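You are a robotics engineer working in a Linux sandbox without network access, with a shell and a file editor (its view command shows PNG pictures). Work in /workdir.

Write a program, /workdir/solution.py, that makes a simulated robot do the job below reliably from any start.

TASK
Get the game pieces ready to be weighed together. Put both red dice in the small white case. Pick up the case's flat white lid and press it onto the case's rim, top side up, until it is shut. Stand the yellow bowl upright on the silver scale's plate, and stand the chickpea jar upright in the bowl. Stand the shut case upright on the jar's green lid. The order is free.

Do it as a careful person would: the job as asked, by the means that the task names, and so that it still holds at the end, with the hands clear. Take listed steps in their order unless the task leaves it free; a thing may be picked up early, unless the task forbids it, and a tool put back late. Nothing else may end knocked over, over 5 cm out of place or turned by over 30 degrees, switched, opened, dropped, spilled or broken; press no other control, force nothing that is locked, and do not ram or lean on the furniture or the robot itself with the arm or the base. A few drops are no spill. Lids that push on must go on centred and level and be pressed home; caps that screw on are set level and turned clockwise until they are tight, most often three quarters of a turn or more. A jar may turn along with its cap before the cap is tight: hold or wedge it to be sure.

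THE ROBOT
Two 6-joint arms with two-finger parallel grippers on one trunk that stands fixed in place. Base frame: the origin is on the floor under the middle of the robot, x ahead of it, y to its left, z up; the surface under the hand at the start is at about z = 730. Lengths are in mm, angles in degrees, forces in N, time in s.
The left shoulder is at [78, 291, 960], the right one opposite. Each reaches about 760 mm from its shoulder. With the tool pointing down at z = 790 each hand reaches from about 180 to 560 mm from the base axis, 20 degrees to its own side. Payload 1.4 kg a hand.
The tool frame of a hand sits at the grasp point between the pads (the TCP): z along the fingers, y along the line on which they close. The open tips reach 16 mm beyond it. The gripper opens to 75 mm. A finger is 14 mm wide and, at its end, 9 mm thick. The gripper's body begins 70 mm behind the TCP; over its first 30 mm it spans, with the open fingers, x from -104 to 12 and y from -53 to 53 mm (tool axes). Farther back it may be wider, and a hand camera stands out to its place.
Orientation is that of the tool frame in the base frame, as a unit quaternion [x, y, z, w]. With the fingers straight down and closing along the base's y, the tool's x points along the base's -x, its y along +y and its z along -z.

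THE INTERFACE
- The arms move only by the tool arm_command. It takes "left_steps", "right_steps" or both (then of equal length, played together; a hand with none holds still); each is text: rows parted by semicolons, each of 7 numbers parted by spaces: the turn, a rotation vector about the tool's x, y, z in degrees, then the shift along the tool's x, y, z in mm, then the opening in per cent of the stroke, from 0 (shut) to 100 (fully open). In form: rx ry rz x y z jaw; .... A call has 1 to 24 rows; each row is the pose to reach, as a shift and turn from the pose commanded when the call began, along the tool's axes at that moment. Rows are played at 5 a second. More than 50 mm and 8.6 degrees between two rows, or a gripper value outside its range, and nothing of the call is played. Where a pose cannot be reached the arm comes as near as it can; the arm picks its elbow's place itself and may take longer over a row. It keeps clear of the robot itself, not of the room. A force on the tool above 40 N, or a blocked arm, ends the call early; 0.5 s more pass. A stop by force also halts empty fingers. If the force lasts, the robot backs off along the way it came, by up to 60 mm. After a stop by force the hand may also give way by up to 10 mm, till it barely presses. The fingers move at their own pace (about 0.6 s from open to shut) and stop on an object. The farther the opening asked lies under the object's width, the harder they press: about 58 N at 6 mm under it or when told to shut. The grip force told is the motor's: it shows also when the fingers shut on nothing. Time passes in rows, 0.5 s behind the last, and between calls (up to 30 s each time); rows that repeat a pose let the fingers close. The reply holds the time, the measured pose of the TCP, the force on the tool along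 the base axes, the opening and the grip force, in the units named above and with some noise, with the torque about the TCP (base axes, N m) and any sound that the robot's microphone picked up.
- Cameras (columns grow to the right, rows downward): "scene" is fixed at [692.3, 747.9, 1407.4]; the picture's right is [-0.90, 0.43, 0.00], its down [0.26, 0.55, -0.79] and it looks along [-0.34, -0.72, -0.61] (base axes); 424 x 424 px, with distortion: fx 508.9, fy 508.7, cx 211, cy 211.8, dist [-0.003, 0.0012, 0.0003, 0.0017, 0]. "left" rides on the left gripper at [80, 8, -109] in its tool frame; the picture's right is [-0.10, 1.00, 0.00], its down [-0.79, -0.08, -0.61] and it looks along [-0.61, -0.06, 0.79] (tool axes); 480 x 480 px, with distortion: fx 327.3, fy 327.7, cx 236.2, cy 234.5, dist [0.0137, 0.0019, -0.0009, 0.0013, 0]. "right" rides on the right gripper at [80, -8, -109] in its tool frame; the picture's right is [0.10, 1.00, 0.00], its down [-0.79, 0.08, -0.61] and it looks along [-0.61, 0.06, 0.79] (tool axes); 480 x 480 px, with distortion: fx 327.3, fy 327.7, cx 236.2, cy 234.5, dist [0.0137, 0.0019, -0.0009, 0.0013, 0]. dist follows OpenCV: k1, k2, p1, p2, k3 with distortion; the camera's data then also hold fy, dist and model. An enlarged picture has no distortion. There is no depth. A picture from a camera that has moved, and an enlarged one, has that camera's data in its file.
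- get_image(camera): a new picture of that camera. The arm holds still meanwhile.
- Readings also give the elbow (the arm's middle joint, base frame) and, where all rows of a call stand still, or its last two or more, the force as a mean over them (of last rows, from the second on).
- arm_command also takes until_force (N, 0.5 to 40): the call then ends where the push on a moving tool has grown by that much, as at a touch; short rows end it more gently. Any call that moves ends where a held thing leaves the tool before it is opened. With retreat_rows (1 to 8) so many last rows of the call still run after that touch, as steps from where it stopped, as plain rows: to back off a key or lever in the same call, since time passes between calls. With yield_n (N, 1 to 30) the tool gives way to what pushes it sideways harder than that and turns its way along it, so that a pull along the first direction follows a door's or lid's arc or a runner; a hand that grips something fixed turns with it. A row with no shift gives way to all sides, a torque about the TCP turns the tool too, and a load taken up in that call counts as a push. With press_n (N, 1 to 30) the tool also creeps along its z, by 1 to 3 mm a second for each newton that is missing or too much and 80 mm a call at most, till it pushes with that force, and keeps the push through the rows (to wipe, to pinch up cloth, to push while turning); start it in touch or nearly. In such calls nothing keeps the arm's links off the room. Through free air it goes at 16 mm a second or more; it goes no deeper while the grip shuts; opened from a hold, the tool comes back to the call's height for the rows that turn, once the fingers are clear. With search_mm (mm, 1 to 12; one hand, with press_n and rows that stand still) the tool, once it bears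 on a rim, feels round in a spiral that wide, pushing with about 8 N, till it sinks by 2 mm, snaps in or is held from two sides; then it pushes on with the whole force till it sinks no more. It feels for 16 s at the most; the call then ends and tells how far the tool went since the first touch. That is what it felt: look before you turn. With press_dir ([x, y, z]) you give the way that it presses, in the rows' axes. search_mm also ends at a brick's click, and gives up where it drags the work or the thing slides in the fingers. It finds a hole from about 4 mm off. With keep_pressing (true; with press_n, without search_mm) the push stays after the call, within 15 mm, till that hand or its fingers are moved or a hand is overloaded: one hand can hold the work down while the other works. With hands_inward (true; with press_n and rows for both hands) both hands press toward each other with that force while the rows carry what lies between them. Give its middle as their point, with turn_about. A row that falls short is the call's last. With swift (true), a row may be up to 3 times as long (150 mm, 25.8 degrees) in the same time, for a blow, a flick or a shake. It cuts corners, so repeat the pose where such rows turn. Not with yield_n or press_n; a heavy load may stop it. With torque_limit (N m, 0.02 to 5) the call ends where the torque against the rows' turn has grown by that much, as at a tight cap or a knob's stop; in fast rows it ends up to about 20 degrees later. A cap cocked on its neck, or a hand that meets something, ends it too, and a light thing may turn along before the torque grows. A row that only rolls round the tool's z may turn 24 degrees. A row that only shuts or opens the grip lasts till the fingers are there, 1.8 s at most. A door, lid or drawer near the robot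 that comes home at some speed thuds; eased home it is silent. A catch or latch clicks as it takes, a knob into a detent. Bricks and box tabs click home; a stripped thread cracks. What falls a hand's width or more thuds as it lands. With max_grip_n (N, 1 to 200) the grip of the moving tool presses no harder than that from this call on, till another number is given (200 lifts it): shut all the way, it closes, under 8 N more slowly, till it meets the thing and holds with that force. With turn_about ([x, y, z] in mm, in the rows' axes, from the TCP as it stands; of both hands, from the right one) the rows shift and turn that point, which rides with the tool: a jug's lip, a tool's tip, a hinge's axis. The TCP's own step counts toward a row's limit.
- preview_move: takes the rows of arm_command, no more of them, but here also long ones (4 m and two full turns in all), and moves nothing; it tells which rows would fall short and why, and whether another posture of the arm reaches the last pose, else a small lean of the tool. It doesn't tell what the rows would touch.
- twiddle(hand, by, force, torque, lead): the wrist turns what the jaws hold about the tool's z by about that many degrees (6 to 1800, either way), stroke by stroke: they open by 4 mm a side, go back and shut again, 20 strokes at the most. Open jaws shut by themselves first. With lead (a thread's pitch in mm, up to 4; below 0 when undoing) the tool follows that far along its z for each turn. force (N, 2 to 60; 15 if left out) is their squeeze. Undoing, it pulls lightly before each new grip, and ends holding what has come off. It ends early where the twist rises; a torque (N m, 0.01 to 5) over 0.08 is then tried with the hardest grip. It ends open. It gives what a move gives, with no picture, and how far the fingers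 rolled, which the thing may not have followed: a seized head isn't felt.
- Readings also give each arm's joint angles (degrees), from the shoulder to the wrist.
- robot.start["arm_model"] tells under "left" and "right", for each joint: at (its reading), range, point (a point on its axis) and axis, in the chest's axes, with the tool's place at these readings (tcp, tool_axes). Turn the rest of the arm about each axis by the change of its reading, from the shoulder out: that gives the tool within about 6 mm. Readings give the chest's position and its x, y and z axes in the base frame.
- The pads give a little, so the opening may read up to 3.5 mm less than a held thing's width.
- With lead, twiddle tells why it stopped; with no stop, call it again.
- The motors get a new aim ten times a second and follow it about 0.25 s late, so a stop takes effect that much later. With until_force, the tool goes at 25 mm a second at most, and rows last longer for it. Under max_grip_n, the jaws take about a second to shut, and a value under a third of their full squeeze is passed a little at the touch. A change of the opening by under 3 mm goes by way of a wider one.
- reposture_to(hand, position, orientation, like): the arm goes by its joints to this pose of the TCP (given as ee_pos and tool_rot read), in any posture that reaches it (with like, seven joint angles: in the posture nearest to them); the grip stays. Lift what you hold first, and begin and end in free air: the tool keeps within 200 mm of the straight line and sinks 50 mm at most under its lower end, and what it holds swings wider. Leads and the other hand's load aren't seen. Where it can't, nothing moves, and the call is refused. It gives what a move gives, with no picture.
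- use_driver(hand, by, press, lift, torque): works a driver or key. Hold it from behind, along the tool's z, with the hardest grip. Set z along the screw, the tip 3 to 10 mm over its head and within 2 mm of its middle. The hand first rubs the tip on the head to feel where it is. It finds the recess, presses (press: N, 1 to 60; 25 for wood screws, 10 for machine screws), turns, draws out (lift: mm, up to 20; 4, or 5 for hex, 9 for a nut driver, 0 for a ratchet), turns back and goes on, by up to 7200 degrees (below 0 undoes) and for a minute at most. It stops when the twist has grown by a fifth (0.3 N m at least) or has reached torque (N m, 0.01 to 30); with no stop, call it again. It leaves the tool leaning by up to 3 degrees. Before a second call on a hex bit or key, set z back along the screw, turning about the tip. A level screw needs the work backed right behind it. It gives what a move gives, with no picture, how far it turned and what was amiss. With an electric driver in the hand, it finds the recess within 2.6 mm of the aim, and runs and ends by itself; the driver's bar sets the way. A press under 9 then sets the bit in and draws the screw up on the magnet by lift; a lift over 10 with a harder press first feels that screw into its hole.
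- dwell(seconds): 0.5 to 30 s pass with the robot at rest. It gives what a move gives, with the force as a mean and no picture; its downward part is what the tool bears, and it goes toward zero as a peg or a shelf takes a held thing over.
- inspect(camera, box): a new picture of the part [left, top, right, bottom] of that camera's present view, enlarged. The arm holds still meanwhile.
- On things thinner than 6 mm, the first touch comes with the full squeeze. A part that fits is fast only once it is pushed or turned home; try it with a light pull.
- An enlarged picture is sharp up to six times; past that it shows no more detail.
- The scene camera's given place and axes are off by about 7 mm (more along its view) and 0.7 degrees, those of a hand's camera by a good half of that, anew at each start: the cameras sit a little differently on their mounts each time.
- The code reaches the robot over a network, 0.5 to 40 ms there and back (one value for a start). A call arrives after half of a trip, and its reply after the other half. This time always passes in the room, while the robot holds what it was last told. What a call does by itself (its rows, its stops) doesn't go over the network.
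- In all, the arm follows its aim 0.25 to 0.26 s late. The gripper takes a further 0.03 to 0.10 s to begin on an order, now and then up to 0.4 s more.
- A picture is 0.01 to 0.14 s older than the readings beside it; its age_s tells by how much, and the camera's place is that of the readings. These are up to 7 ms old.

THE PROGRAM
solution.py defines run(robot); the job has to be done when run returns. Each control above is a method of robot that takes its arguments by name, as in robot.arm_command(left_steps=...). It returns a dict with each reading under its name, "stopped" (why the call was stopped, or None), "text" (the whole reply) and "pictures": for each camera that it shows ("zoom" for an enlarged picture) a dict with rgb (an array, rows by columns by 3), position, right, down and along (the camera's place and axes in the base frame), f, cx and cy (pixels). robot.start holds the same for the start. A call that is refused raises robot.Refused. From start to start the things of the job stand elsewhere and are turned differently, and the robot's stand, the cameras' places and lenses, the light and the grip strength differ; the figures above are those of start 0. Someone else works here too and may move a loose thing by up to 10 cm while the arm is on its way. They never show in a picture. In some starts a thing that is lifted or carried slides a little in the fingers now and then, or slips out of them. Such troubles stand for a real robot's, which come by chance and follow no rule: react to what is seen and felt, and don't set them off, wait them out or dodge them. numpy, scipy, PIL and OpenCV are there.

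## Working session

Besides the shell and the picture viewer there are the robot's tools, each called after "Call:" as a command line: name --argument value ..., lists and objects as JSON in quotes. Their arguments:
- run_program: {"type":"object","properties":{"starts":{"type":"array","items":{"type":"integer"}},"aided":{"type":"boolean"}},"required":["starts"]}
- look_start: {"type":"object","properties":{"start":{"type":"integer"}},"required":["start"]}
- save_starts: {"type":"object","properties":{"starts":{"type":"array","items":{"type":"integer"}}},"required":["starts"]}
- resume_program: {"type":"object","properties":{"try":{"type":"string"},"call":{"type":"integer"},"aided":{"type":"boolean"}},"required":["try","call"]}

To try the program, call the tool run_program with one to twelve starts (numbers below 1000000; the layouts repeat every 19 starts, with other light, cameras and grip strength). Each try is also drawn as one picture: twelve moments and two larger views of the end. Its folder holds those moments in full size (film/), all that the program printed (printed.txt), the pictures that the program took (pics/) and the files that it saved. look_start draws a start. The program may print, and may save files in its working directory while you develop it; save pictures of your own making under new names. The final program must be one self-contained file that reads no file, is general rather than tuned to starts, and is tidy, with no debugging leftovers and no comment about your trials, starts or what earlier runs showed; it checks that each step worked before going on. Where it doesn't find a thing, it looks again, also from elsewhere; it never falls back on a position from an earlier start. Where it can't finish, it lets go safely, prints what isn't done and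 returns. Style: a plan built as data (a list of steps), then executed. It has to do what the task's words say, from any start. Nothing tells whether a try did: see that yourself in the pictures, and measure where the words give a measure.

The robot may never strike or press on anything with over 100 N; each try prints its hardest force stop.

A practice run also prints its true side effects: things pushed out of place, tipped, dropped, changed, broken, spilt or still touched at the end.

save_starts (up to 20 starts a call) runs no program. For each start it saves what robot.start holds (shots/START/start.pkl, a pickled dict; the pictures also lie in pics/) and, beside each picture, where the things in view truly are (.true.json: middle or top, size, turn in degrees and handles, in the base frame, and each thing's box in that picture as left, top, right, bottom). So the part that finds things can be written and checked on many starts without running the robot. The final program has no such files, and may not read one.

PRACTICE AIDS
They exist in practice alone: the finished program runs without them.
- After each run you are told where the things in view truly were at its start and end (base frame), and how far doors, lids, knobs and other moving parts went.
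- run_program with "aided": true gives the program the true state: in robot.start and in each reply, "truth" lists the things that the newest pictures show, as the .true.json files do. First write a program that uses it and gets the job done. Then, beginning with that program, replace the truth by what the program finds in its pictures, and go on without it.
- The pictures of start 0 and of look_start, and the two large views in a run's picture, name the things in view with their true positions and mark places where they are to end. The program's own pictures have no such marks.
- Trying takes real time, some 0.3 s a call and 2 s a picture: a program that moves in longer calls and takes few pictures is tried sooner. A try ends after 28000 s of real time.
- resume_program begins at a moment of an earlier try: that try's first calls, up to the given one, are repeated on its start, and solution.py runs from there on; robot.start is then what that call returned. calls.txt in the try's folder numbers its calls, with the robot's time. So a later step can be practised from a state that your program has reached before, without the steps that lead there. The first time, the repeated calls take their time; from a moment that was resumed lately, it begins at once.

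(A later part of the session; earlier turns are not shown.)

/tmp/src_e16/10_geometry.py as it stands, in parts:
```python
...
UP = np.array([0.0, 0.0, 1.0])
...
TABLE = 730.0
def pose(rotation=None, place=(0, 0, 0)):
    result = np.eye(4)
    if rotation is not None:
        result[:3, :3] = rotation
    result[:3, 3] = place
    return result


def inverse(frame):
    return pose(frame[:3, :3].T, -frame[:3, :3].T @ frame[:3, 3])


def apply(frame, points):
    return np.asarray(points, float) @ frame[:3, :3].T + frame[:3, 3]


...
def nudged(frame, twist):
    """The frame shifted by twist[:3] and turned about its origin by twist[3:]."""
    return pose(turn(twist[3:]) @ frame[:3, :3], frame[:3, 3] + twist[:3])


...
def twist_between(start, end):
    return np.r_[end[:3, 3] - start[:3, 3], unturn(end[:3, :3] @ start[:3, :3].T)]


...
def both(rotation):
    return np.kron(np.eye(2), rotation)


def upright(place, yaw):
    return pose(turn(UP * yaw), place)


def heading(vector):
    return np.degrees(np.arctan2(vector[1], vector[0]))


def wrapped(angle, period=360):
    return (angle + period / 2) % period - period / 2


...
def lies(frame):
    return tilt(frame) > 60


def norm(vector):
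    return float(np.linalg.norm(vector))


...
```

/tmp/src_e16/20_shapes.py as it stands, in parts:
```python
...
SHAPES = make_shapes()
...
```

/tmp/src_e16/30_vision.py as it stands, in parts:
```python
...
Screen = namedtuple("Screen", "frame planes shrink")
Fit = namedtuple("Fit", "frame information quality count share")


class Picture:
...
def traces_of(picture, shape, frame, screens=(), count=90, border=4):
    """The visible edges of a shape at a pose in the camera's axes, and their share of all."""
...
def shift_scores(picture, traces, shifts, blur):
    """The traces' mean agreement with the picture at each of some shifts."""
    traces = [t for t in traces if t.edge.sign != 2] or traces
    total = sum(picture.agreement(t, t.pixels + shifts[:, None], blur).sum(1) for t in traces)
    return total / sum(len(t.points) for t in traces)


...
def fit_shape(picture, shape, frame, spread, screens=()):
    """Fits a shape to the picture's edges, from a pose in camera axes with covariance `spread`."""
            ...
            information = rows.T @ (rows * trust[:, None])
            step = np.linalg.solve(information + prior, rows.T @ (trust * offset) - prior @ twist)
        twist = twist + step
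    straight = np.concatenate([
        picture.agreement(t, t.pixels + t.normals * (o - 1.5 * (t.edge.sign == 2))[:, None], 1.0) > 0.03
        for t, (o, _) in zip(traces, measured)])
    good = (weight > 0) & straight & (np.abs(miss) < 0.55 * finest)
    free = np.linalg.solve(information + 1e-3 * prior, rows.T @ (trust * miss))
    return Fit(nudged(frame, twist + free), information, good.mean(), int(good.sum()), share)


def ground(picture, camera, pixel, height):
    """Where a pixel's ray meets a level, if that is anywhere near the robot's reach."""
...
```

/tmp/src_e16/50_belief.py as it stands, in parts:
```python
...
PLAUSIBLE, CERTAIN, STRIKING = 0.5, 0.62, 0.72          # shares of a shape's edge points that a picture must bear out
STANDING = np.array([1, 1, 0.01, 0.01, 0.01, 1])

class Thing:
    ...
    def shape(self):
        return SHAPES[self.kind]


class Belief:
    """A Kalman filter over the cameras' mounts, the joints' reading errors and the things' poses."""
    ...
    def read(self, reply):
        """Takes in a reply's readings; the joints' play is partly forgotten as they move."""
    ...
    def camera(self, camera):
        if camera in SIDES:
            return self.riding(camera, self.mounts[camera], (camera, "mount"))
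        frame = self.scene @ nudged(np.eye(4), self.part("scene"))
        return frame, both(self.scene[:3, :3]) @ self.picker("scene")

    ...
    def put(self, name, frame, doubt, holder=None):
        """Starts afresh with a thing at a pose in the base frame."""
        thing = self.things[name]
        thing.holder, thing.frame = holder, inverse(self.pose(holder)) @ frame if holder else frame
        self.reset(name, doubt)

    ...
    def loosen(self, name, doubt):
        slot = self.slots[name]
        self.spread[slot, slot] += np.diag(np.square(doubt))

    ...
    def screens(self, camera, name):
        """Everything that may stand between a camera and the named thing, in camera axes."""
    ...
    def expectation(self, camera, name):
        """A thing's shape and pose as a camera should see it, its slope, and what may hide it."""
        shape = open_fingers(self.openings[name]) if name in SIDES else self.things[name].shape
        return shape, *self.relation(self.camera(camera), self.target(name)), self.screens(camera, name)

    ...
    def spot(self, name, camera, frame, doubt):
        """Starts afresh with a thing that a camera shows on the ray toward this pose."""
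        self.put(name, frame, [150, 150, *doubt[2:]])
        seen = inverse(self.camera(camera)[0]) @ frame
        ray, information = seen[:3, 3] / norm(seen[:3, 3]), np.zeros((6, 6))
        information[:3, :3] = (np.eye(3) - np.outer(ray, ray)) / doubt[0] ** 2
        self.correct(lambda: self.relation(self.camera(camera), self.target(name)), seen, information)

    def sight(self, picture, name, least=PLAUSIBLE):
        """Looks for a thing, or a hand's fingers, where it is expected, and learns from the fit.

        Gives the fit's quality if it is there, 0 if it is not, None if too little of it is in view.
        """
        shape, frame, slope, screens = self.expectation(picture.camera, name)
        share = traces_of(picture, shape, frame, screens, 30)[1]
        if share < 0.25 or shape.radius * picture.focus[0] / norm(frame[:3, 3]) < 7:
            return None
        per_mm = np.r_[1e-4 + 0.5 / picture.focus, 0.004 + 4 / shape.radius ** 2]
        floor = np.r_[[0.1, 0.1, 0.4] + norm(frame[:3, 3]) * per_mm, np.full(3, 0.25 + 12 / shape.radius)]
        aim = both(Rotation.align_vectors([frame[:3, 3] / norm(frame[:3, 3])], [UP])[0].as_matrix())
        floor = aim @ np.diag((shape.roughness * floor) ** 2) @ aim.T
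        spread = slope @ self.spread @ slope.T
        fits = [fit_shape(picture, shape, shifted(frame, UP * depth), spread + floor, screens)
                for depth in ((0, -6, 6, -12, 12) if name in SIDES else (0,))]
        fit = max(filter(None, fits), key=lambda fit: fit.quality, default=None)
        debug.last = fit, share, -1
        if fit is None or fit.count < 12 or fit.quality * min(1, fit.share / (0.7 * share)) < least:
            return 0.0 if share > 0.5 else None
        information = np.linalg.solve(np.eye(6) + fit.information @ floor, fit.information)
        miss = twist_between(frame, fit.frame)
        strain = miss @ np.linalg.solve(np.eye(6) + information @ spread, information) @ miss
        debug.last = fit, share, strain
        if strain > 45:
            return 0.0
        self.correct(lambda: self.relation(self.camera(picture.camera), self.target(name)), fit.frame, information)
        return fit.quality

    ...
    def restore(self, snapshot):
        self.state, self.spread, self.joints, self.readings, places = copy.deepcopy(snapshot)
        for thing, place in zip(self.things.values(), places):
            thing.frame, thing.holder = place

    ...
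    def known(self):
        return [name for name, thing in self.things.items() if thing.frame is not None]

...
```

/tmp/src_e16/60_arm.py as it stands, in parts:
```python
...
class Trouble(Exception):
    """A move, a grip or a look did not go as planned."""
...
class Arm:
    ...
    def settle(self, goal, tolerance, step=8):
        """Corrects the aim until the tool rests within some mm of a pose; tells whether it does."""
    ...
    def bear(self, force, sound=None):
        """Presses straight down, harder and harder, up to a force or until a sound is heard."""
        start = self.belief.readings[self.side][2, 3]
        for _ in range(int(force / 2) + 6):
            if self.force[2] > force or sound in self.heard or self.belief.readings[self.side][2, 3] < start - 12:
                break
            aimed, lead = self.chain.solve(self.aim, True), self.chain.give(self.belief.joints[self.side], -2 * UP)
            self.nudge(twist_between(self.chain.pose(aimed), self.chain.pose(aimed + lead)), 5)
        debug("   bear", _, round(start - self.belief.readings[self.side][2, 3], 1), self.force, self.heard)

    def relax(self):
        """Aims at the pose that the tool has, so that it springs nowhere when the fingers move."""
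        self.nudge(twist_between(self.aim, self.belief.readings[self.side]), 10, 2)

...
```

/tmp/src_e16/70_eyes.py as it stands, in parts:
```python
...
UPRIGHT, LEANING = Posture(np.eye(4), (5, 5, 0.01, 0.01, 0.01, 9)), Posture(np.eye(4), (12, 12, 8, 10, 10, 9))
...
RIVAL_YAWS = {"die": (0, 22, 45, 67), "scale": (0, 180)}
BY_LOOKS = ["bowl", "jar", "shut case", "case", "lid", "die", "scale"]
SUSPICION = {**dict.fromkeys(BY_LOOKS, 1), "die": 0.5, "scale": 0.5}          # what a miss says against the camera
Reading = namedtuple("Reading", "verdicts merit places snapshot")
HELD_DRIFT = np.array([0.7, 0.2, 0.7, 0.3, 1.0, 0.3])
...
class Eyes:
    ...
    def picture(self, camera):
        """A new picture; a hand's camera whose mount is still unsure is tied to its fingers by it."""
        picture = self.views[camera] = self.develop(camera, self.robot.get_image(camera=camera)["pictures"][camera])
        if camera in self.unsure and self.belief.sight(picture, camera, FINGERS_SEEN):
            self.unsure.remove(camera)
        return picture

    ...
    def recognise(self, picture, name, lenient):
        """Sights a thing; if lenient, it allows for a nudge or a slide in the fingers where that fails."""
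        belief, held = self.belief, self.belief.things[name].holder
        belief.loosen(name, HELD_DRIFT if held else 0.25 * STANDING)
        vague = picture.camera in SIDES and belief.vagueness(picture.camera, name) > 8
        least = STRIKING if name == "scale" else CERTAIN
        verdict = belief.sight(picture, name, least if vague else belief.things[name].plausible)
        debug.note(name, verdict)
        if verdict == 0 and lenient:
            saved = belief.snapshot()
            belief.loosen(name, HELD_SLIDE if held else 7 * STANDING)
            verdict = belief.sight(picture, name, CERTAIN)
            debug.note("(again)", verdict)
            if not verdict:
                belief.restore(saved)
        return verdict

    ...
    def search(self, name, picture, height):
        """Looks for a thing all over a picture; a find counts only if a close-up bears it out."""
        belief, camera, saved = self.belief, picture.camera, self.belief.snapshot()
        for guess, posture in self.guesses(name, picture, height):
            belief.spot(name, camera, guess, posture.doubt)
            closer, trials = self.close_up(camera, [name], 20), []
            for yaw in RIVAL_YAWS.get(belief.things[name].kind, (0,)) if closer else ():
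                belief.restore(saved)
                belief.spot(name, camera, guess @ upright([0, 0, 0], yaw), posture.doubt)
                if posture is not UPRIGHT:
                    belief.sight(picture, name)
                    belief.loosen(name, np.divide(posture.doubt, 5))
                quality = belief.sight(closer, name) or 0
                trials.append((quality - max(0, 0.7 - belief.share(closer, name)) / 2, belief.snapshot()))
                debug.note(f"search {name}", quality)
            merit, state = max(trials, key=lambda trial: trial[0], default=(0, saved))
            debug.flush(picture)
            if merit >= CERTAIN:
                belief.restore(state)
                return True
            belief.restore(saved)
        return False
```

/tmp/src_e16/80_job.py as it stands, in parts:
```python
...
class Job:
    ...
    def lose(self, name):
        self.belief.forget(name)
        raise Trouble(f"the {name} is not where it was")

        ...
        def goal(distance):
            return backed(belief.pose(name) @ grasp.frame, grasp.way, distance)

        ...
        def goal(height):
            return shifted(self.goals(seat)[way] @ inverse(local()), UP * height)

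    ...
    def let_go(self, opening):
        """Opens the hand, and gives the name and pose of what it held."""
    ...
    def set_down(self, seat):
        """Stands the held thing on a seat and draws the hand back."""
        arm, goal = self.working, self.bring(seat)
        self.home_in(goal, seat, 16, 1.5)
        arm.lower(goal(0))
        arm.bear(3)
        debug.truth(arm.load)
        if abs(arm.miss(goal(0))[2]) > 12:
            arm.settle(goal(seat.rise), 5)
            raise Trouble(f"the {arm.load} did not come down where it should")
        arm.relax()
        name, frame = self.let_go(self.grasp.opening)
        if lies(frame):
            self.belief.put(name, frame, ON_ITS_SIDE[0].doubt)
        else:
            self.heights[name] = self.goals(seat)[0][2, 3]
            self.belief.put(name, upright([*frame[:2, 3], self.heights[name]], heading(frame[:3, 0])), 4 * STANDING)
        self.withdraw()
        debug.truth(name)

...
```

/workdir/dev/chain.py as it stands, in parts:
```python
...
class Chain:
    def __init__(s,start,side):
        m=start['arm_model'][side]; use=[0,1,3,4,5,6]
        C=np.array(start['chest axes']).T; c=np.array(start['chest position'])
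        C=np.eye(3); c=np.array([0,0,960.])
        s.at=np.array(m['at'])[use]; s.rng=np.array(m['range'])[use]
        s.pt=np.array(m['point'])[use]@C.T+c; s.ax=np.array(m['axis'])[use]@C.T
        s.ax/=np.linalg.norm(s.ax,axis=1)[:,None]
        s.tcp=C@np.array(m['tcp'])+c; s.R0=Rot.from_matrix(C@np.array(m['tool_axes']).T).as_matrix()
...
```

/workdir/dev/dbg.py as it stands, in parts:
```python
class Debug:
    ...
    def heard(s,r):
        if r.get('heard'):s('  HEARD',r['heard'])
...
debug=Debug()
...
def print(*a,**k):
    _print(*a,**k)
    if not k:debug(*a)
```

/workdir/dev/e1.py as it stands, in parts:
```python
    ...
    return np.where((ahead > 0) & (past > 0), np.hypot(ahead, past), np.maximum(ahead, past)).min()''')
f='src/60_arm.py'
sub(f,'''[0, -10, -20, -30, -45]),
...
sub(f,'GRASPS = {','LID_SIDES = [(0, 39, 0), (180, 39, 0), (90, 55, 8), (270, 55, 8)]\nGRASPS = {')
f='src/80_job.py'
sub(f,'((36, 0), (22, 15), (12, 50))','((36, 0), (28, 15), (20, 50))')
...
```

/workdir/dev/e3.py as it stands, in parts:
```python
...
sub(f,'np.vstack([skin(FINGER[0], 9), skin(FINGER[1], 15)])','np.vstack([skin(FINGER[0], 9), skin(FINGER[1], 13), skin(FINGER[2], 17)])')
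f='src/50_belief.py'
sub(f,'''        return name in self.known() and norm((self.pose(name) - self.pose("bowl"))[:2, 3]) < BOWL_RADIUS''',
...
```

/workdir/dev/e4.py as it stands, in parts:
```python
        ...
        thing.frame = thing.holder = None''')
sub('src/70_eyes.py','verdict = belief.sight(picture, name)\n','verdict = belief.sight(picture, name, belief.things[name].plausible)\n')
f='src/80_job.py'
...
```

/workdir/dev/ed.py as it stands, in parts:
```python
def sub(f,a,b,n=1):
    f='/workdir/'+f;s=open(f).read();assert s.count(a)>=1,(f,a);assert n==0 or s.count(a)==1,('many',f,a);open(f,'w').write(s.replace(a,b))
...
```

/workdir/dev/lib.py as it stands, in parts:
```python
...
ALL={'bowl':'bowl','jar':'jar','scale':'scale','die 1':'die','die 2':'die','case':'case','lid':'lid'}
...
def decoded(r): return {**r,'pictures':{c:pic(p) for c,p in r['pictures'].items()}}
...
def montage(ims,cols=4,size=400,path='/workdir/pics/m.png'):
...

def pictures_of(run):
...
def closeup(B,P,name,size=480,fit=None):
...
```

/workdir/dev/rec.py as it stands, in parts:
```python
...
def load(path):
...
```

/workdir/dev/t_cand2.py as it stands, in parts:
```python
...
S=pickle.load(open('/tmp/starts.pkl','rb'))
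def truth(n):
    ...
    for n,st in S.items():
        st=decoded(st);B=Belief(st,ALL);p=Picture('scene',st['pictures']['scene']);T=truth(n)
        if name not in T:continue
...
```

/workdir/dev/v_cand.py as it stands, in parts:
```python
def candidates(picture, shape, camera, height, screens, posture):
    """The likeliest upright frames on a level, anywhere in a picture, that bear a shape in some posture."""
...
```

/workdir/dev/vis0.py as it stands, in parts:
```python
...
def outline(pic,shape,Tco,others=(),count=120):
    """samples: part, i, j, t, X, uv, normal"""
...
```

```bash
cat /tmp/bash_jobs.1000/555c74f49746/std*; cd /workdir/dev; (OMP_NUM_THREADS=1 python3 t_cand2.py scale v_cand.py > /tmp/c1.txt 2>&1 &  OMP_NUM_THREADS=1 python3 t_cand2.py lid v_cand.py > /tmp/c2.txt 2>&1; wait); cat /tmp/c1.txt /tmp/c2.txt
```

```text
scale Counter({0: 67, -1: 12}) [(2, 2), (80, 4), (81, 5), (87, 11), (111, 16), (115, 1), (119, 5), (124, 10), (127, 13), (130, 16), (134, 1), (138, 5)] 6.29 s
lid Counter({0: 70, -1: 4, 1: 3, 2: 2}) [(5, 5), (47, 9), (78, 2), (110, 15)] 4.64 s
case Counter({0: 72, 1: 4, -1: 3}) [(14, 14), (101, 6), (130, 16)] 4.94 s
scale Counter({0: 69, -1: 8, 1: 2}) [(2, 2), (100, 5), (119, 5), (124, 10), (127, 13), (130, 16), (134, 1), (138, 5)] 5.23 s
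lid Counter({0: 70, -1: 4, 1: 3, 2: 2}) [(5, 5), (47, 9), (78, 2), (110, 15)] 3.52 s
```

```bash
cd /workdir/dev && cat > t_cand3.py <<'E'
from t_cand2 import *
name=sys.argv[1];ims=[]
if len(sys.argv)>3:exec(open(sys.argv[3]).read())
for n in eval(sys.argv[2]):
    st=decoded(S[n]);B=Belief(st,ALL);p=Picture('scene',st['pictures']['scene']);T=truth(n)
    for o in ('bowl','jar'):B.put(o,T[o],STANDING)
    cam=B.camera('scene')[0];view=inverse(cam);sc=B.screens('scene',name);sh=SHAPES[name]
    loose=both(view[:3,:3])@np.diag([8,8,4,1,1,5]);fit=fit_shape(p,sh,view@T[name],loose@loose.T,sc)
    tr=traces_of(p,sh,fit.frame,(),28,-60)[0]
    print(n,'true fit',round(fit.quality,2),'coarse',[round(shift_scores(p,tr,np.zeros((1,2)),b)[0],2) for b in (1.0,1.6,2.5,4.0)],'size',round(sh.radius*p.focus[0]/fit.frame[2,3]),[(len(t.points),round(shift_scores(p,[t],np.zeros((1,2)),4.0)[0],2)) for t in tr])
    B.put(name,cam@fit.frame,STANDING);im=closeup(B,p,name,400);ims.append(im)
    for f in candidates(p,sh,cam,TABLE,sc,UPRIGHT):
        print('     ',f[:2,3]-T[name][:2,3],round(wrapped(heading(f[:3,0])-heading(T[name][:3,0]))))
montage(ims,4,400)
E
python3 t_cand3.py scale "[2,100,119,124,127,130,134,138]" v_cand.py
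```

```text
2 true fit 0.79 coarse [np.float32(0.59), np.float32(0.5), np.float32(0.39), np.float32(0.28)] size 64 [(28, np.float32(0.41)), (27, np.float32(-0.0)), (9, np.float32(0.7))]
      [-360.1   350.97] 60
      [-354.73  312.67] 0
      [-351.    335.78] 60
100 true fit 0.88 coarse [np.float32(0.62), np.float32(0.52), np.float32(0.57), np.float32(0.49)] size 83 [(28, np.float32(0.73)), (28, np.float32(0.41)), (10, np.float32(0.09))]
      [-500.31 -218.76] -15
      [ 28.78 -14.52] -180
      [-490.69  -23.13] -15
119 true fit 0.8 coarse [np.float32(0.53), np.float32(0.49), np.float32(0.45), np.float32(0.45)] size 72 [(28, np.float32(0.7)), (21, np.float32(0.25)), (9, np.float32(0.13))]
      [ 49.47 -14.14] 90
      [62.77 -9.23] 75
      [-386.26  884.7 ] -75
124 true fit 0.93 coarse [np.float32(0.72), np.float32(0.7), np.float32(0.63), np.float32(0.49)] size 66 [(28, np.float32(0.62)), (25, np.float32(0.35)), (9, np.float32(0.5))]
      [-3.69 37.99] -180
      [-34.53  10.48] 0
127 true fit 0.79 coarse [np.float32(0.51), np.float32(0.47), np.float32(0.5), np.float32(0.48)] size 79 [(28, np.float32(0.68)), (28, np.float32(0.33)), (10, np.float32(0.32))]
      [-361.56 -244.89] 105
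130 true fit 0.82 coarse [np.float32(0.65), np.float32(0.65), np.float32(0.59), np.float32(0.51)] size 81 [(28, np.float32(0.66)), (28, np.float32(0.46)), (9, np.float32(0.2))]
      [-396.31  202.67] -150
      [-286.28  300.36] -165
      [26.18 19.34] -90
134 true fit 0.8 coarse [np.float32(0.58), np.float32(0.55), np.float32(0.5), np.float32(0.33)] size 63 [(28, np.float32(0.71)), (20, np.float32(-0.05)), (9, np.float32(-0.01))]
      [  3.3  -13.42] 90
      [-410.6   495.48] -90
      [-34.51   3.57] -90
138 true fit 0.81 coarse [np.float32(0.54), np.float32(0.51), np.float32(0.46), np.float32(0.44)] size 71 [(28, np.float32(0.71)), (20, np.float32(0.19)), (9, np.float32(0.19))]
      [-56.41   5.51] 90
      [16.15 11.55] 90
      [-427.15  961.32] -75
```

View /workdir/pics/m.png

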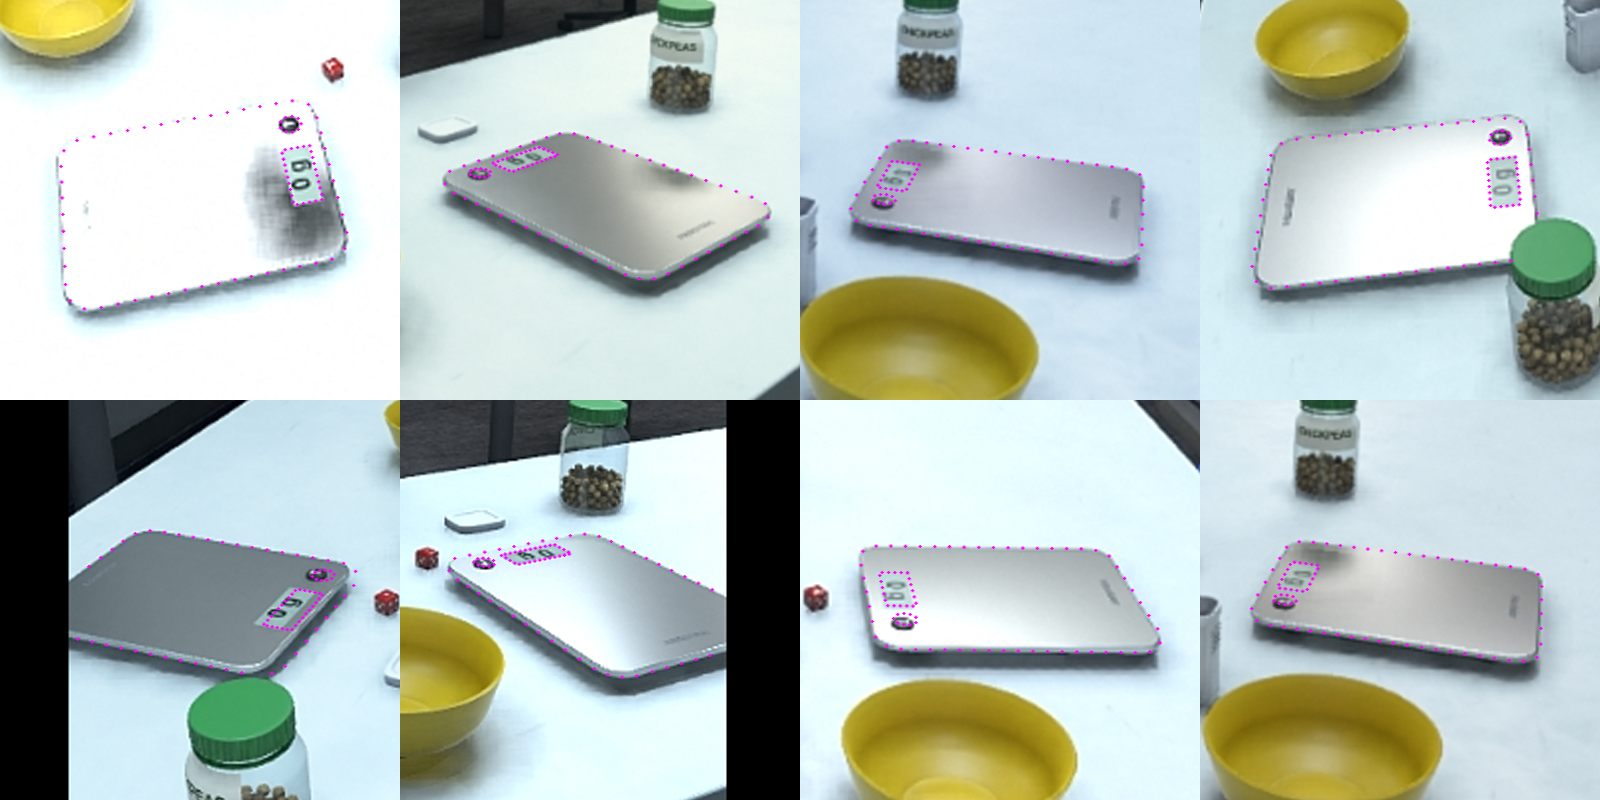

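```bash
cd /workdir/dev && cat > v_cand.py <<'E'
def likeliest(picture, shape, camera, height, posture, pixel):
    """Scans a shape's long edges over the cell round a pixel; gives the best score, its pixel and its yaw."""
    view, lying, rise = inverse(camera), lies(posture.frame), apply(posture.frame, UP * shape.height / 2)[2]
    middle, best = ground(picture, camera, pixel, height + rise), (0.0, pixel, 0)
    if middle is None:
        return best
    size = (shape.height / 2 if lying else shape.radius) * picture.focus[0] / apply(view, middle)[2]
    blur = 1.0 if size < 20 else 1.6 if size < 35 else 2.5 if size < 60 else 4.0
    span = np.arange(-CELL / 2, CELL / 2, max(blur, 1.5))
    shifts = np.stack(np.meshgrid(span, span), -1).reshape(-1, 2)
    long = shape._replace(edges=[edge for edge in shape.edges if np.ptp(edge.points, axis=0).max() > shape.radius])
    for yaw in range(0, 180 if lying or shape.period else 1, 15):
        traces = traces_of(picture, long, view @ upright(middle - UP * rise, yaw) @ posture.frame, (), 28, -CELL)[0]
        if traces:
            scores = shift_scores(picture, traces, shifts, blur)
            best = max(best, (scores.max(), pixel + shifts[scores.argmax()], yaw), key=lambda b: b[0])
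    return best


def candidates(picture, shape, camera, height, screens, posture):
    """The likeliest upright frames on a level, anywhere in a picture, that bear a shape in some posture."""
    view, rise = inverse(camera), apply(posture.frame, UP * shape.height / 2)[2]
    scan = functools.partial(likeliest, picture, shape, camera, height, posture)
    cells = itertools.product(range(CELL // 2, picture.size + CELL // 2, CELL), repeat=2)
    spots = sorted((scan(np.array(cell)) for cell in cells), key=lambda spot: -spot[0])[:14]
    spots += [scan(pixel) for _, pixel, _ in spots[:7]]
    fits, loose = [], both(view[:3, :3]) @ np.diag(np.maximum(posture.doubt, [6, 6, 4, 1, 1, 0]))
    for (score, pixel, yaw), flip in itertools.product(spots, range(0, shape.period or 1, 180)):
        middle = ground(picture, camera, pixel, height + rise)
        if score and middle is not None:
            frame = upright(middle - UP * rise, yaw + flip)
            seen = view @ frame @ posture.frame
            fit = fit_shape(picture, shape, seen, loose @ loose.T, screens)
            if fit and fit.quality > 0.4 and traces_of(picture, shape, seen, screens)[1] > 0.4:
                fits.append((fit.quality, frame))
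    result = []
    for _, frame in sorted(fits, key=lambda f: -f[0]):
        if all(norm(twist_between(frame, other)) > 15 for other in result):
            result.append(frame)
    return result[:3]
import functools
CELL=60
E
python3 t_cand3.py scale "[2,100,119,124,127,130,134,138]" v_cand.py | cut -c1-40; OMP_NUM_THREADS=1 python3 t_cand2.py scale v_cand.py; head -20 ../src/10_geometry.py
```

```text
2 true fit 0.79 coarse [np.float32(0.59)
      [-5.43 -7.42] 0
      [11.98 11.18] 0
      [-239.85  422.13] -90
100 true fit 0.88 coarse [np.float32(0.6
      [ 28.78 -14.52] 0
      [-477.56 -228.24] -15
      [-474.21 -241.75] 165
119 true fit 0.8 coarse [np.float32(0.53
      [11.96  6.39] 0
      [11.96  6.39] -180
      [-386.26  884.7 ] -75
124 true fit 0.93 coarse [np.float32(0.7
      [12.24  2.93] 0
      [ 0.32 21.32] 0
      [ 3.89 36.76] 0
127 true fit 0.79 coarse [np.float32(0.5
      [16.09  8.3 ] 0
      [1.2  1.12] 0
      [1.2  1.12] -180
130 true fit 0.82 coarse [np.float32(0.6
      [26.18 19.34] 0
      [26.18 19.34] -180
      [11.32  6.13] 0
134 true fit 0.8 coarse [np.float32(0.58
      [-12.26  12.35] -180
      [-31.61  21.2 ] -180
      [-12.26  12.35] 0
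138 true fit 0.81 coarse [np.float32(0.5
      [-13.88  19.66] 0
      [-18.56  27.39] -180
      [-56.41   5.51] 90
scale Counter({0: 74, 1: 3, -1: 1, 2: 1}) [(100, 5)] 6.67 s
"""Put two dice in a case, shut it, and stack bowl, jar and case on a kitchen scale.

Lengths are in mm and angles in degrees; a pose is a 4 x 4 matrix in the base frame.
"""
import copy
import itertools
from collections import namedtuple

import cv2
import numpy as np
from scipy.spatial import ConvexHull
from scipy.spatial.transform import Rotation

# ---------------------------------------------------------------- geometry

UP = np.array([0.0, 0.0, 1.0])
SIDES = {"left": 1, "right": -1}
TABLE = 730.0
```

```bash
cd /workdir/dev && python3 - <<'E'
from ed import *
v=open('v_cand.py').read().split('import functools')[0]
s=open('../src/30_vision.py').read()
s=s[:s.index('def candidates(')]+v
s=s.replace('Fit = namedtuple("Fit", "frame information quality count share")\n','Fit = namedtuple("Fit", "frame information quality count share")\nCELL = 60          # side of the squares, in pixels, in which a picture is searched\n')
open('../src/30_vision.py','w').write(s)
sub('src/10_geometry.py','import copy\n','import copy\nimport functools\n')
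E
cat > t_clar.py <<'E'
from t_cand2 import *
import re
rows=[]
for f in sorted(glob.glob('/workdir/runs/02[0-7]_*/debug.txt')+glob.glob('/workdir/runs/03[01]_*/debug.txt')):
    run=f.split('/')[-2];n=int(run.split('start')[1]);t=open(f).read();head=len(t.split('put the')[0])
    ms=[m for m in re.finditer(r'#(\d+) \w search (scale|lid|case|jar|bowl)(.*)',t) if '+' in m[3]]
    if not ms:continue
    st,P=pictures_of(run);T=truth(n)
    for m in ms:
        j,name=int(m[1]),m[2]
        if m.start()>head:continue
        best=None
        for yaw in RIVAL_YAWS.get(name,(0,)):
            B,p=restore(st,P[j])
            if yaw:B.spot(name,p.camera,B.pose(name)@upright([0,0,0],yaw),UPRIGHT.doubt)
            q=B.sight(p,name)
            if q and (best is None or q>best[0]):best=(q,B,debug.last[0])
        if not best:continue
        q,B,fit=best;sh,fr,sl,sc=B.expectation(p.camera,name)
        tr=traces_of(p,sh,fit.frame,sc)[0];tr=[x for x in tr if x.edge.sign!=2]
        near=np.array([[x,y] for x in (-1,0,1) for y in (-1,0,1)],float)
        c1=shift_scores(p,tr,near,1.0).max();c2=shift_scores(p,tr,near,2.5).max()
        true=norm((B.pose(name)-T[name])[:2,3])<30 and (name!='scale' or abs(wrapped(heading(B.pose(name)[:3,0])-heading(T[name][:3,0]),180))<15)
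        rows.append((name,true,run,j,p.camera,round(q,2),round(float(c1),2),round(float(c2),2)))
pickle.dump(rows,open('/tmp/clar.pkl','wb'))
for name in ('scale','lid','case','jar','bowl'):
    a=np.array([r[5:] for r in rows if r[0]==name and r[1]]);print(name,'true',len(a),np.percentile(a,[0,5,50],axis=0).T.tolist())
    for r in rows:
        if r[0]==name and not r[1]:print('    ',r[2:])
E
timeout 570 python3 t_clar.py
```

```text
Traceback (most recent call last):
  File "/workdir/dev/t_clar.py", line 8, in <module>
    st,P=pictures_of(run);T=truth(n)
         ~~~~~~~~~~~^^^^^
  File "/workdir/dev/lib.py", line 34, in pictures_of
    L=load('/workdir/runs/'+run);st=decoded(L[0][2]);return st,[(n,k,r) for n,k,r,_ in L[1:] if r['pictures']]
  File "/workdir/dev/rec.py", line 21, in load
    with open(path+'/log.pkl','rb') as f:
         ~~~~^^^^^^^^^^^^^^^^^^^^^^
FileNotFoundError: [Errno 2] No such file or directory: '/workdir/runs/021_start77/log.pkl'
```

```bash
cd /workdir/dev && sed -i "s/    if not ms:continue/    if not ms or not os.path.exists(f.replace('debug.txt','log.pkl')):continue/" t_clar.py && timeout 570 python3 t_clar.py; df -h /workdir | tail -1
```

```text
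scale true 83 [[0.68, 0.781, 0.89], [0.64, 0.69, 0.78], [0.66, 0.69, 0.76]]
     ('022_start2', 3, 'scene', np.float64(0.53), 0.21, 0.18)
     ('022_start2', 10, 'scene', np.float64(0.52), 0.2, 0.16)
     ('027_start119', 16, 'scene', np.float64(0.51), 0.45, 0.52)
     ('030_start119', 16, 'scene', np.float64(0.5), 0.45, 0.52)
     ('031_start130', 12, 'scene', np.float64(0.61), 0.27, 0.28)
     ('031_start130', 21, 'left', np.float64(0.51), 0.2, 0.23)
     ('031_start134', 2, 'scene', np.float64(0.62), 0.52, 0.58)
     ('031_start134', 3, 'scene', np.float64(0.6), 0.53, 0.58)
     ('031_start134', 4, 'scene', np.float64(0.61), 0.26, 0.19)
     ('031_start134', 10, 'scene', np.float64(0.65), 0.23, 0.19)
     ('031_start138', 2, 'scene', np.float64(0.55), 0.49, 0.55)
     ('031_start138', 10, 'scene', np.float64(0.51), 0.48, 0.56)
lid true 91 [[0.5, 0.56, 0.9], [0.66, 0.7, 0.74], [0.7, 0.73, 0.78]]
case true 84 [[0.81, 0.84, 0.89], [0.58, 0.61, 0.64], [0.56, 0.5815, 0.66]]
     ('025_start101', 8, 'scene', np.float64(0.53), 0.48, 0.5)
     ('025_start111', 4, 'scene', np.float64(0.69), 0.63, 0.64)
     ('031_start130', 15, 'scene', np.float64(0.5), 0.49, 0.51)
     ('031_start136', 3, 'scene', np.float64(0.58), 0.48, 0.49)
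     ('031_start139', 3, 'scene', np.float64(0.59), 0.51, 0.62)
     ('031_start139', 4, 'scene', np.float64(0.54), 0.32, 0.35)
     ('031_start139', 10, 'scene', np.float64(0.55), 0.34, 0.36)
     ('031_start139', 11, 'scene', np.float64(0.61), 0.53, 0.63)
jar true 85 [[0.66, 0.75, 0.8], [0.53, 0.56, 0.65], [0.65, 0.69, 0.77]]
     ('024_start10', 49, 'scene', np.float64(0.6), 0.52, 0.63)
     ('024_start10', 59, 'scene', np.float64(0.58), 0.51, 0.62)
     ('024_start10', 67, 'left', np.float64(0.55), 0.48, 0.51)
     ('024_start10', 68, 'left', np.float64(0.54), 0.34, 0.43)
     ('024_start10', 71, 'left', np.float64(0.67), 0.51, 0.53)
     ('024_start10', 72, 'left', np.float64(0.69), 0.58, 0.64)
     ('024_start10', 74, 'left', np.float64(0.9), 0.66, 0.69)
     ('024_start12', 29, 'scene', np.float64(0.54), 0.32, 0.3)
     ('024_start12', 34, 'right', np.float64(0.54), 0.39, 0.42)
     ('024_start12', 46, 'left', np.float64(0.73), 0.5, 0.54)
     ('024_start14', 51, 'left', np.float64(0.63), 0.47, 0.54)
     ('024_start14', 59, 'left', np.float64(0.51), 0.3, 0.32)
     ('024_start14', 66, 'left', np.float64(0.52), 0.22, 0.22)
     ('024_start14', 69, 'left', np.float64(0.53), 0.14, 0.14)
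     ('024_start14', 83, 'right', np.float64(0.55), 0.38, 0.48)
     ('024_start14', 100, 'right', np.float64(0.52), 0.31, 0.37)
     ('024_start14', 102, 'right', np.float64(0.62), 0.41, 0.55)
     ('024_start14', 106, 'right', np.float64(0.71), 0.52, 0.54)
     ('024_start14', 112, 'right', np.float64(0.51), 0.46, 0.47)
     ('024_start14', 124, 'right', np.float64(0.51), 0.42, 0.48)
     ('024_start14', 125, 'right', np.float64(0.56), 0.35, 0.37)
     ('024_start14', 185, 'right', np.float64(0.57), 0.39, 0.49)
     ('024_start14', 197, 'right', np.float64(0.57), 0.41, 0.38)
     ('024_start4', 50, 'scene', np.float64(0.65), 0.31, 0.49)
     ('024_start7', 31, 'scene', np.float64(0.85), 0.59, 0.73)
bowl true 84 [[0.7, 0.78, 0.87], [0.53, 0.5915, 0.66], [0.58, 0.6415000000000001, 0.74]]
     ('024_start10', 24, 'scene', np.float64(0.88), 0.71, 0.78)
/dev/vda        252G  7.3G   74G   9% /
```

```bash
cd /workdir/dev && python3 - <<'E'
from ed import *
f='src/30_vision.py'
sub(f,'''Fit = namedtuple("Fit", "frame information quality count share")''','''# quality: the share of the points that lie on an edge; clarity: how well the picture's gradient suits the outline.
Fit = namedtuple("Fit", "frame information quality clarity count share")''')
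sub(f,'''    return Fit(nudged(frame, twist + free), information, good.mean(), int(good.sum()), share)''','''    clarity = max(shift_scores(picture, traces, np.zeros((1, 2)), blur)[0] for blur in (1.0, 2.5))
    return Fit(nudged(frame, twist + free), information, good.mean(), clarity, int(good.sum()), share)''')
E
cat > t_clar2.py <<'E'
from lib import *
import collections
R=collections.defaultdict(list)
for run in sys.argv[2:]:
    st,P=pictures_of(run)
    for j in range(12,len(P),3):
        B,p=restore(st,P[j])
        for name in sorted(B.known(),key=lambda n:BY_LOOKS.index(B.things[n].kind)):
            B.loosen(name,HELD_DRIFT if B.things[name].holder else .25*STANDING)
            v=B.sight(p,name)
            if v:R[B.things[name].kind+('*' if B.things[name].holder else ''),p.camera[0]=='s'].append((debug.last[0].clarity,v,run,j))
pickle.dump(R,open(sys.argv[1],'wb'))
E
(OMP_NUM_THREADS=1 timeout 560 python3 t_clar2.py /tmp/cl1.pkl $(ls ../runs | grep 031_) & OMP_NUM_THREADS=1 timeout 560 python3 t_clar2.py /tmp/cl2.pkl $(ls ../runs | grep -E '027_|022_start2$'); wait); python3 - <<'E'
import pickle,numpy as np,collections
R=collections.defaultdict(list)
for f in ('/tmp/cl1.pkl','/tmp/cl2.pkl'):
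    for k,v in pickle.load(open(f,'rb')).items():R[k]+=v
for k in sorted(R):
    v=sorted(R[k]);print(k,len(v),np.percentile([x[0] for x in v],[2,10,50]).round(2),[(round(float(a),2),round(float(b),2),c[9:],d) for a,b,c,d in v[:5] if a<.4])
E
grep -A3 "search case+0.69" ../runs/025_start111/debug.txt | head
```

```text
('bowl', False) 92 [0.5  0.6  0.76] [(0.31, 0.64, '128', 21)]
('bowl', True) 144 [0.6  0.73 0.81] [(0.37, 0.69, '127', 18), (0.38, 0.68, '127', 33)]
('bowl*', False) 36 [0.69 0.71 0.78] []
('bowl*', True) 8 [0.69 0.7  0.77] []
('case', False) 183 [0.51 0.56 0.64] [(0.4, 0.83, '130', 30)]
('case', True) 71 [0.31 0.41 0.56] [(0.26, 0.67, '129', 39), (0.28, 0.7, '127', 39), (0.35, 0.6, '141', 36), (0.36, 0.77, '127', 24), (0.37, 0.63, '123', 24)]
('die', False) 89 [0.57 0.62 0.7 ] []
('die', True) 10 [0.63 0.68 0.75] []
('die*', False) 76 [0.46 0.55 0.72] [(0.39, 0.5, '139', 48)]
('die*', True) 7 [0.48 0.49 0.58] []
('jar', False) 69 [0.29 0.39 0.65] [(0.24, 0.66, '141', 75), (0.29, 0.67, '121', 87), (0.3, 0.63, '140', 84), (0.32, 0.65, '130', 96), (0.33, 0.63, '136', 81)]
('jar', True) 126 [0.34 0.47 0.7 ] [(0.31, 0.52, '128', 81), (0.33, 0.64, '129', 99), (0.34, 0.63, '129', 114), (0.35, 0.62, '129', 120), (0.35, 0.72, '122', 75)]
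('jar*', False) 23 [0.45 0.53 0.61] []
('jar*', True) 11 [0.43 0.47 0.67] []
('lid', False) 104 [0.43 0.6  0.71] [(0.38, 0.69, '140', 24), (0.39, 0.68, '126', 18)]
('lid', True) 43 [0.51 0.53 0.61] []
('lid*', False) 84 [0.25 0.37 0.66] [(0.24, 0.66, '127', 63), (0.25, 0.66, '127', 66), (0.25, 0.69, '125', 45), (0.28, 0.62, '128', 45), (0.3, 0.64, '129', 48)]
('lid*', True) 4 [0.28 0.29 0.36] [(0.27, 0.62, '140', 54), (0.34, 0.65, '127', 60), (0.38, 0.82, '121', 48)]
('scale', False) 152 [0.51 0.58 0.69] []
('scale', True) 145 [0.19 0.61 0.72] [(0.15, 0.58, '134', 45), (0.17, 0.55, '134', 30), (0.18, 0.56, '134', 87), (0.19, 0.64, '134', 78), (0.2, 0.51, '134', 60)]
('shut case', False) 32 [0.38 0.45 0.64] [(0.37, 0.59, '129', 117), (0.39, 0.66, '129', 132)]
('shut case', True) 56 [0.25 0.37 0.62] [(0.09, 0.54, '125', 54), (0.25, 0.6, '129', 54), (0.27, 0.56, '137', 60), (0.28, 0.57, '131', 54), (0.3, 0.63, '136', 60)]
('shut case*', False) 22 [0.32 0.35 0.64] [(0.31, 0.52, '135', 96), (0.33, 0.54, '129', 87), (0.35, 0.69, '141', 72)]
('shut case*', True) 8 [0.31 0.51 0.69] [(0.26, 0.66, '122', 75)]
   #4 s search case+0.69/0.5/3
   #5 s search case+0.85/1.0/1
found case scene [324.9 -86.1 730. ]
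   #6 s search lid-0.00/0.4/-1
```

```bash
cd /workdir && python3 - <<'E'
import re,glob,numpy as np,collections
R=collections.defaultdict(list)
for f in sorted(glob.glob('runs/02[0-9]*/debug.txt')+glob.glob('runs/03*/debug.txt')):
    t=open(f).read()
    for m in re.finditer(r'lower (\d+) \[(.*?)\] \[(.*?)\]\n   bear (\d+) (\S+) \[(.*?)\]',t):
        name=re.findall(r'pick (\w+)',t[:m.start()])[-1]
        if name=='lid':continue
        miss=float(m[2].split()[2]);R[name].append((round(miss+float(m[5]),1),int(m[4]),float(m[5]),float(m[6].split()[2]),f.split('/')[1]))
for k,v in R.items():
    a=np.array([x[:4] for x in v]);print(k,len(v),'miss',np.percentile(a[:,0],[0,2,50,98,100]),'iters',np.percentile(a[:,1],[50,98,100]))
    print('   no force',[x for x in v if x[3]<=3]);print('   far',[x for x in v if abs(x[0])>7 and x[3]>3])
E
```

```text
bowl 113 miss [-4.1   -2.052  2.    10.092 15.6  ] iters [2.   4.76 6.  ]
   no force [(15.6, 6, 14.0, 0.8, '031_start134'), (14.4, 5, 12.9, 1.8, '031_start134'), (11.7, 5, 12.3, 0.2, '031_start134')]
   far []
jar 99 miss [-20.8    -4.216   0.2     4.604   5.2  ] iters [2. 3. 4.]
   no force []
   far [(-20.8, 0, 0.0, 9.8, '021_start77')]
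case 91 miss [-6.5  -4.52 -0.4   3.2  18.  ] iters [2. 3. 3.]
   no force [(18.0, 1, 18.2, 1.1, '027_start129'), (5.2, 1, 12.4, 2.0, '027_start129')]
   far []
```

```bash
cd /workdir/dev && python3 - <<'E'
from ed import *
f='src/60_arm.py'
sub(f,'''        """Presses straight down, harder and harder, up to a force or until a sound is heard."""''','''        """Presses straight down, harder and harder, until a sound is heard or a force is reached; tells if it is."""''')
sub(f,'''        debug("   bear", _, round(start - self.belief.readings[self.side][2, 3], 1), self.force, self.heard)
''','''        debug("   bear", _, round(start - self.belief.readings[self.side][2, 3], 1), self.force, self.heard)
        return self.force[2] > force
''')
f='src/80_job.py'
sub(f,'''        arm.bear(3)
        debug.truth(arm.load)
        if abs(arm.miss(goal(0))[2]) > 12:
            arm.settle(goal(seat.rise), 5)
''','''        borne = arm.bear(3)
        debug.truth(arm.load)
        if not borne or abs(arm.miss(goal(0))[2]) > 12:
            arm.settle(goal(seat.rise), 5)
            if seat.support and not borne:
                self.lose(seat.support)
''')
sub(f,'''            arm.bear(3)
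            arm.relax()
            self.let_go(self.grasp.opening)
''','''            if not (arm.bear(3) or arm.bear(3)):
                raise Trouble(f"nothing would bear the {arm.load}")
            arm.relax()
            self.let_go(self.grasp.opening)
''')
f='src/50_belief.py'
sub(f,'''        if fit is None or fit.count < 12 or fit.quality * min(1, fit.share / (0.7 * share)) < least:
''','''        if fit is None or fit.count < 12 or fit.quality * min(1, fit.share / (0.7 * share)) < least \\
                or fit.clarity < least - GRAIN:
''')
sub(f,'''STANDING = np.array(''','''GRAIN = 0.3          # a clarity so far below those shares marks an outline that lies on mere grain
STANDING = np.array(''')
f='src/70_eyes.py'
sub(f,'''        least = STRIKING if name == "scale" else CERTAIN
        verdict = belief.sight(picture, name, least if vague else belief.things[name].plausible)
''','''        verdict = belief.sight(picture, name, PROOF[name] if vague else belief.things[name].plausible)
''')
sub(f,'''            verdict = belief.sight(picture, name, CERTAIN)
''','''            verdict = belief.sight(picture, name, PROOF[name])
''')
sub(f,'''                quality = belief.sight(closer, name) or 0
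''','''                quality = belief.sight(closer, name, PROOF[name]) or 0
''')
sub(f,'''Reading = namedtuple(''','''PROOF = defaultdict(lambda: CERTAIN, scale=STRIKING)          # the quality that a fit needs far from any known place
Reading = namedtuple(''')
sub('src/10_geometry.py','from collections import namedtuple','from collections import defaultdict, namedtuple')
E
cd ..; python3 dev/build.py; awk 'length>120' src/*.py | grep -v debug; cd dev; python3 calls.py 031_start135 300 312 | cut -c1-200;  python3 - <<'E'
from lib import *
L=load('/workdir/runs/031_start135');t=L[309][2]['text'];print(t[t.index('chest axes'):])
E
cd ..;  dev/dg.sh 031_start135 'stand the case' 14
```

```text
300 r 8 | -0.02 0.02 0.02 5.21 -0.19 -45.45 100.00 | [ 546.9 -158.3  878.2] [4.7 1.3 0.4] 75.0 [16. 34. 87. 25. 88. -4.] 
301 r 4 | -0.20 0.10 -0.05 3.11 -0.51 -41.72 100.00 | [ 524.3 -166.9  911.7] [ 3.6  2.1 -0.7] 75.0 [16. 27. 90. 29. 88. -4.] 
302 get_image right # 86
303 inspect scene # 87
304 get_image scene # 88
305 r 2 | 0.00 0.00 0.00 0.00 0.00 0.00 84.00 | [ 522.8 -167.5  911. ] [1.5 1.  0.5] 62.9 [16. 27. 90. 29. 88. -4.] 
306 r 9 | 4.95 -1.87 0.53 204.31 153.70 -53.23 84.00 | [282.8 -91.  845.7] [ 2.8  2.8 -0.7] 62.9 [ 51.   0. 141.  10. 111.  27.] 
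307 get_image right # 89
308 r 4 | 0.59 -0.18 0.30 -1.35 2.51 27.36 84.00 | [295.4 -86.7 826.9] [-2.1 -0.9  2.1] 62.9 [ 50.   6. 140.   4. 112.  26.] 
309 r 2 | -0.28 0.21 -0.36 -0.93 0.65 3.55 84.00 | [295.4 -86.7 826.9] [-1.5 -0.2  1.1] 62.9 [ 50.   6. 140.   4. 112.  26.] BAD
310 r 3 | 0.00 0.00 0.00 0.00 0.00 0.00 84.00 | [295.4 -86.8 826.9] [-1.5 -0.8  1.1] 62.9 [ 50.   6. 140.   4. 112.  26.] 
311 r 2 | 0.00 0.00 0.00 0.00 0.00 0.00 84.00 | [295.4 -86.8 826.9] [ 0.2 -0.2  1.6] 62.9 [ 50.   6. 140.   4. 112.  26.] 
312 r 8 | 0.24 -0.22 -0.20 3.04 -3.77 -44.87 84.00 | [268.6 -97.2 856.3] [ 2.   1.6 -2.9] 62.9 [ 54.  -4. 141.  15. 114.  30.] 
chest axes: [[1.0, 0.0, 0.0], [0.0, 1.0, 0.0], [0.0, 0.0, 1.0]]
stand the case on the jar
pick case right [353.7  42.4 797.6 -25.8   0.  -10.   -0. ]
   #89 r bowl+0.89/0.6/1 case+0.68/1.0/2 scale+0.79/0.9/4
  trouble: a pose is out of reach
   #90 s bowl+0.97/0.8/1 jar+0.80/1.0/0 case+0.69/1.0/1 scale+0.78/0.9/4
stand the case on the jar
pick case right [357.5  40.7 797.6  65.8  -0.  -10.    0. ]
   #91 r case+0.61/1.0/2
   #92 r case+0.57/1.0/2
  at grasp [ 0.5 -0.3  0.8  0.1 -0.1 -0.2] [ 0.1 -1.3  1.2]
  width 57.1
   #93 r case+0.66/1.0/0
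   #94 r jar+0.89/0.7/2 case+0.53/1.0/4
   #95 s jar+0.81/0.9/1 case+0.88/0.6/2
```

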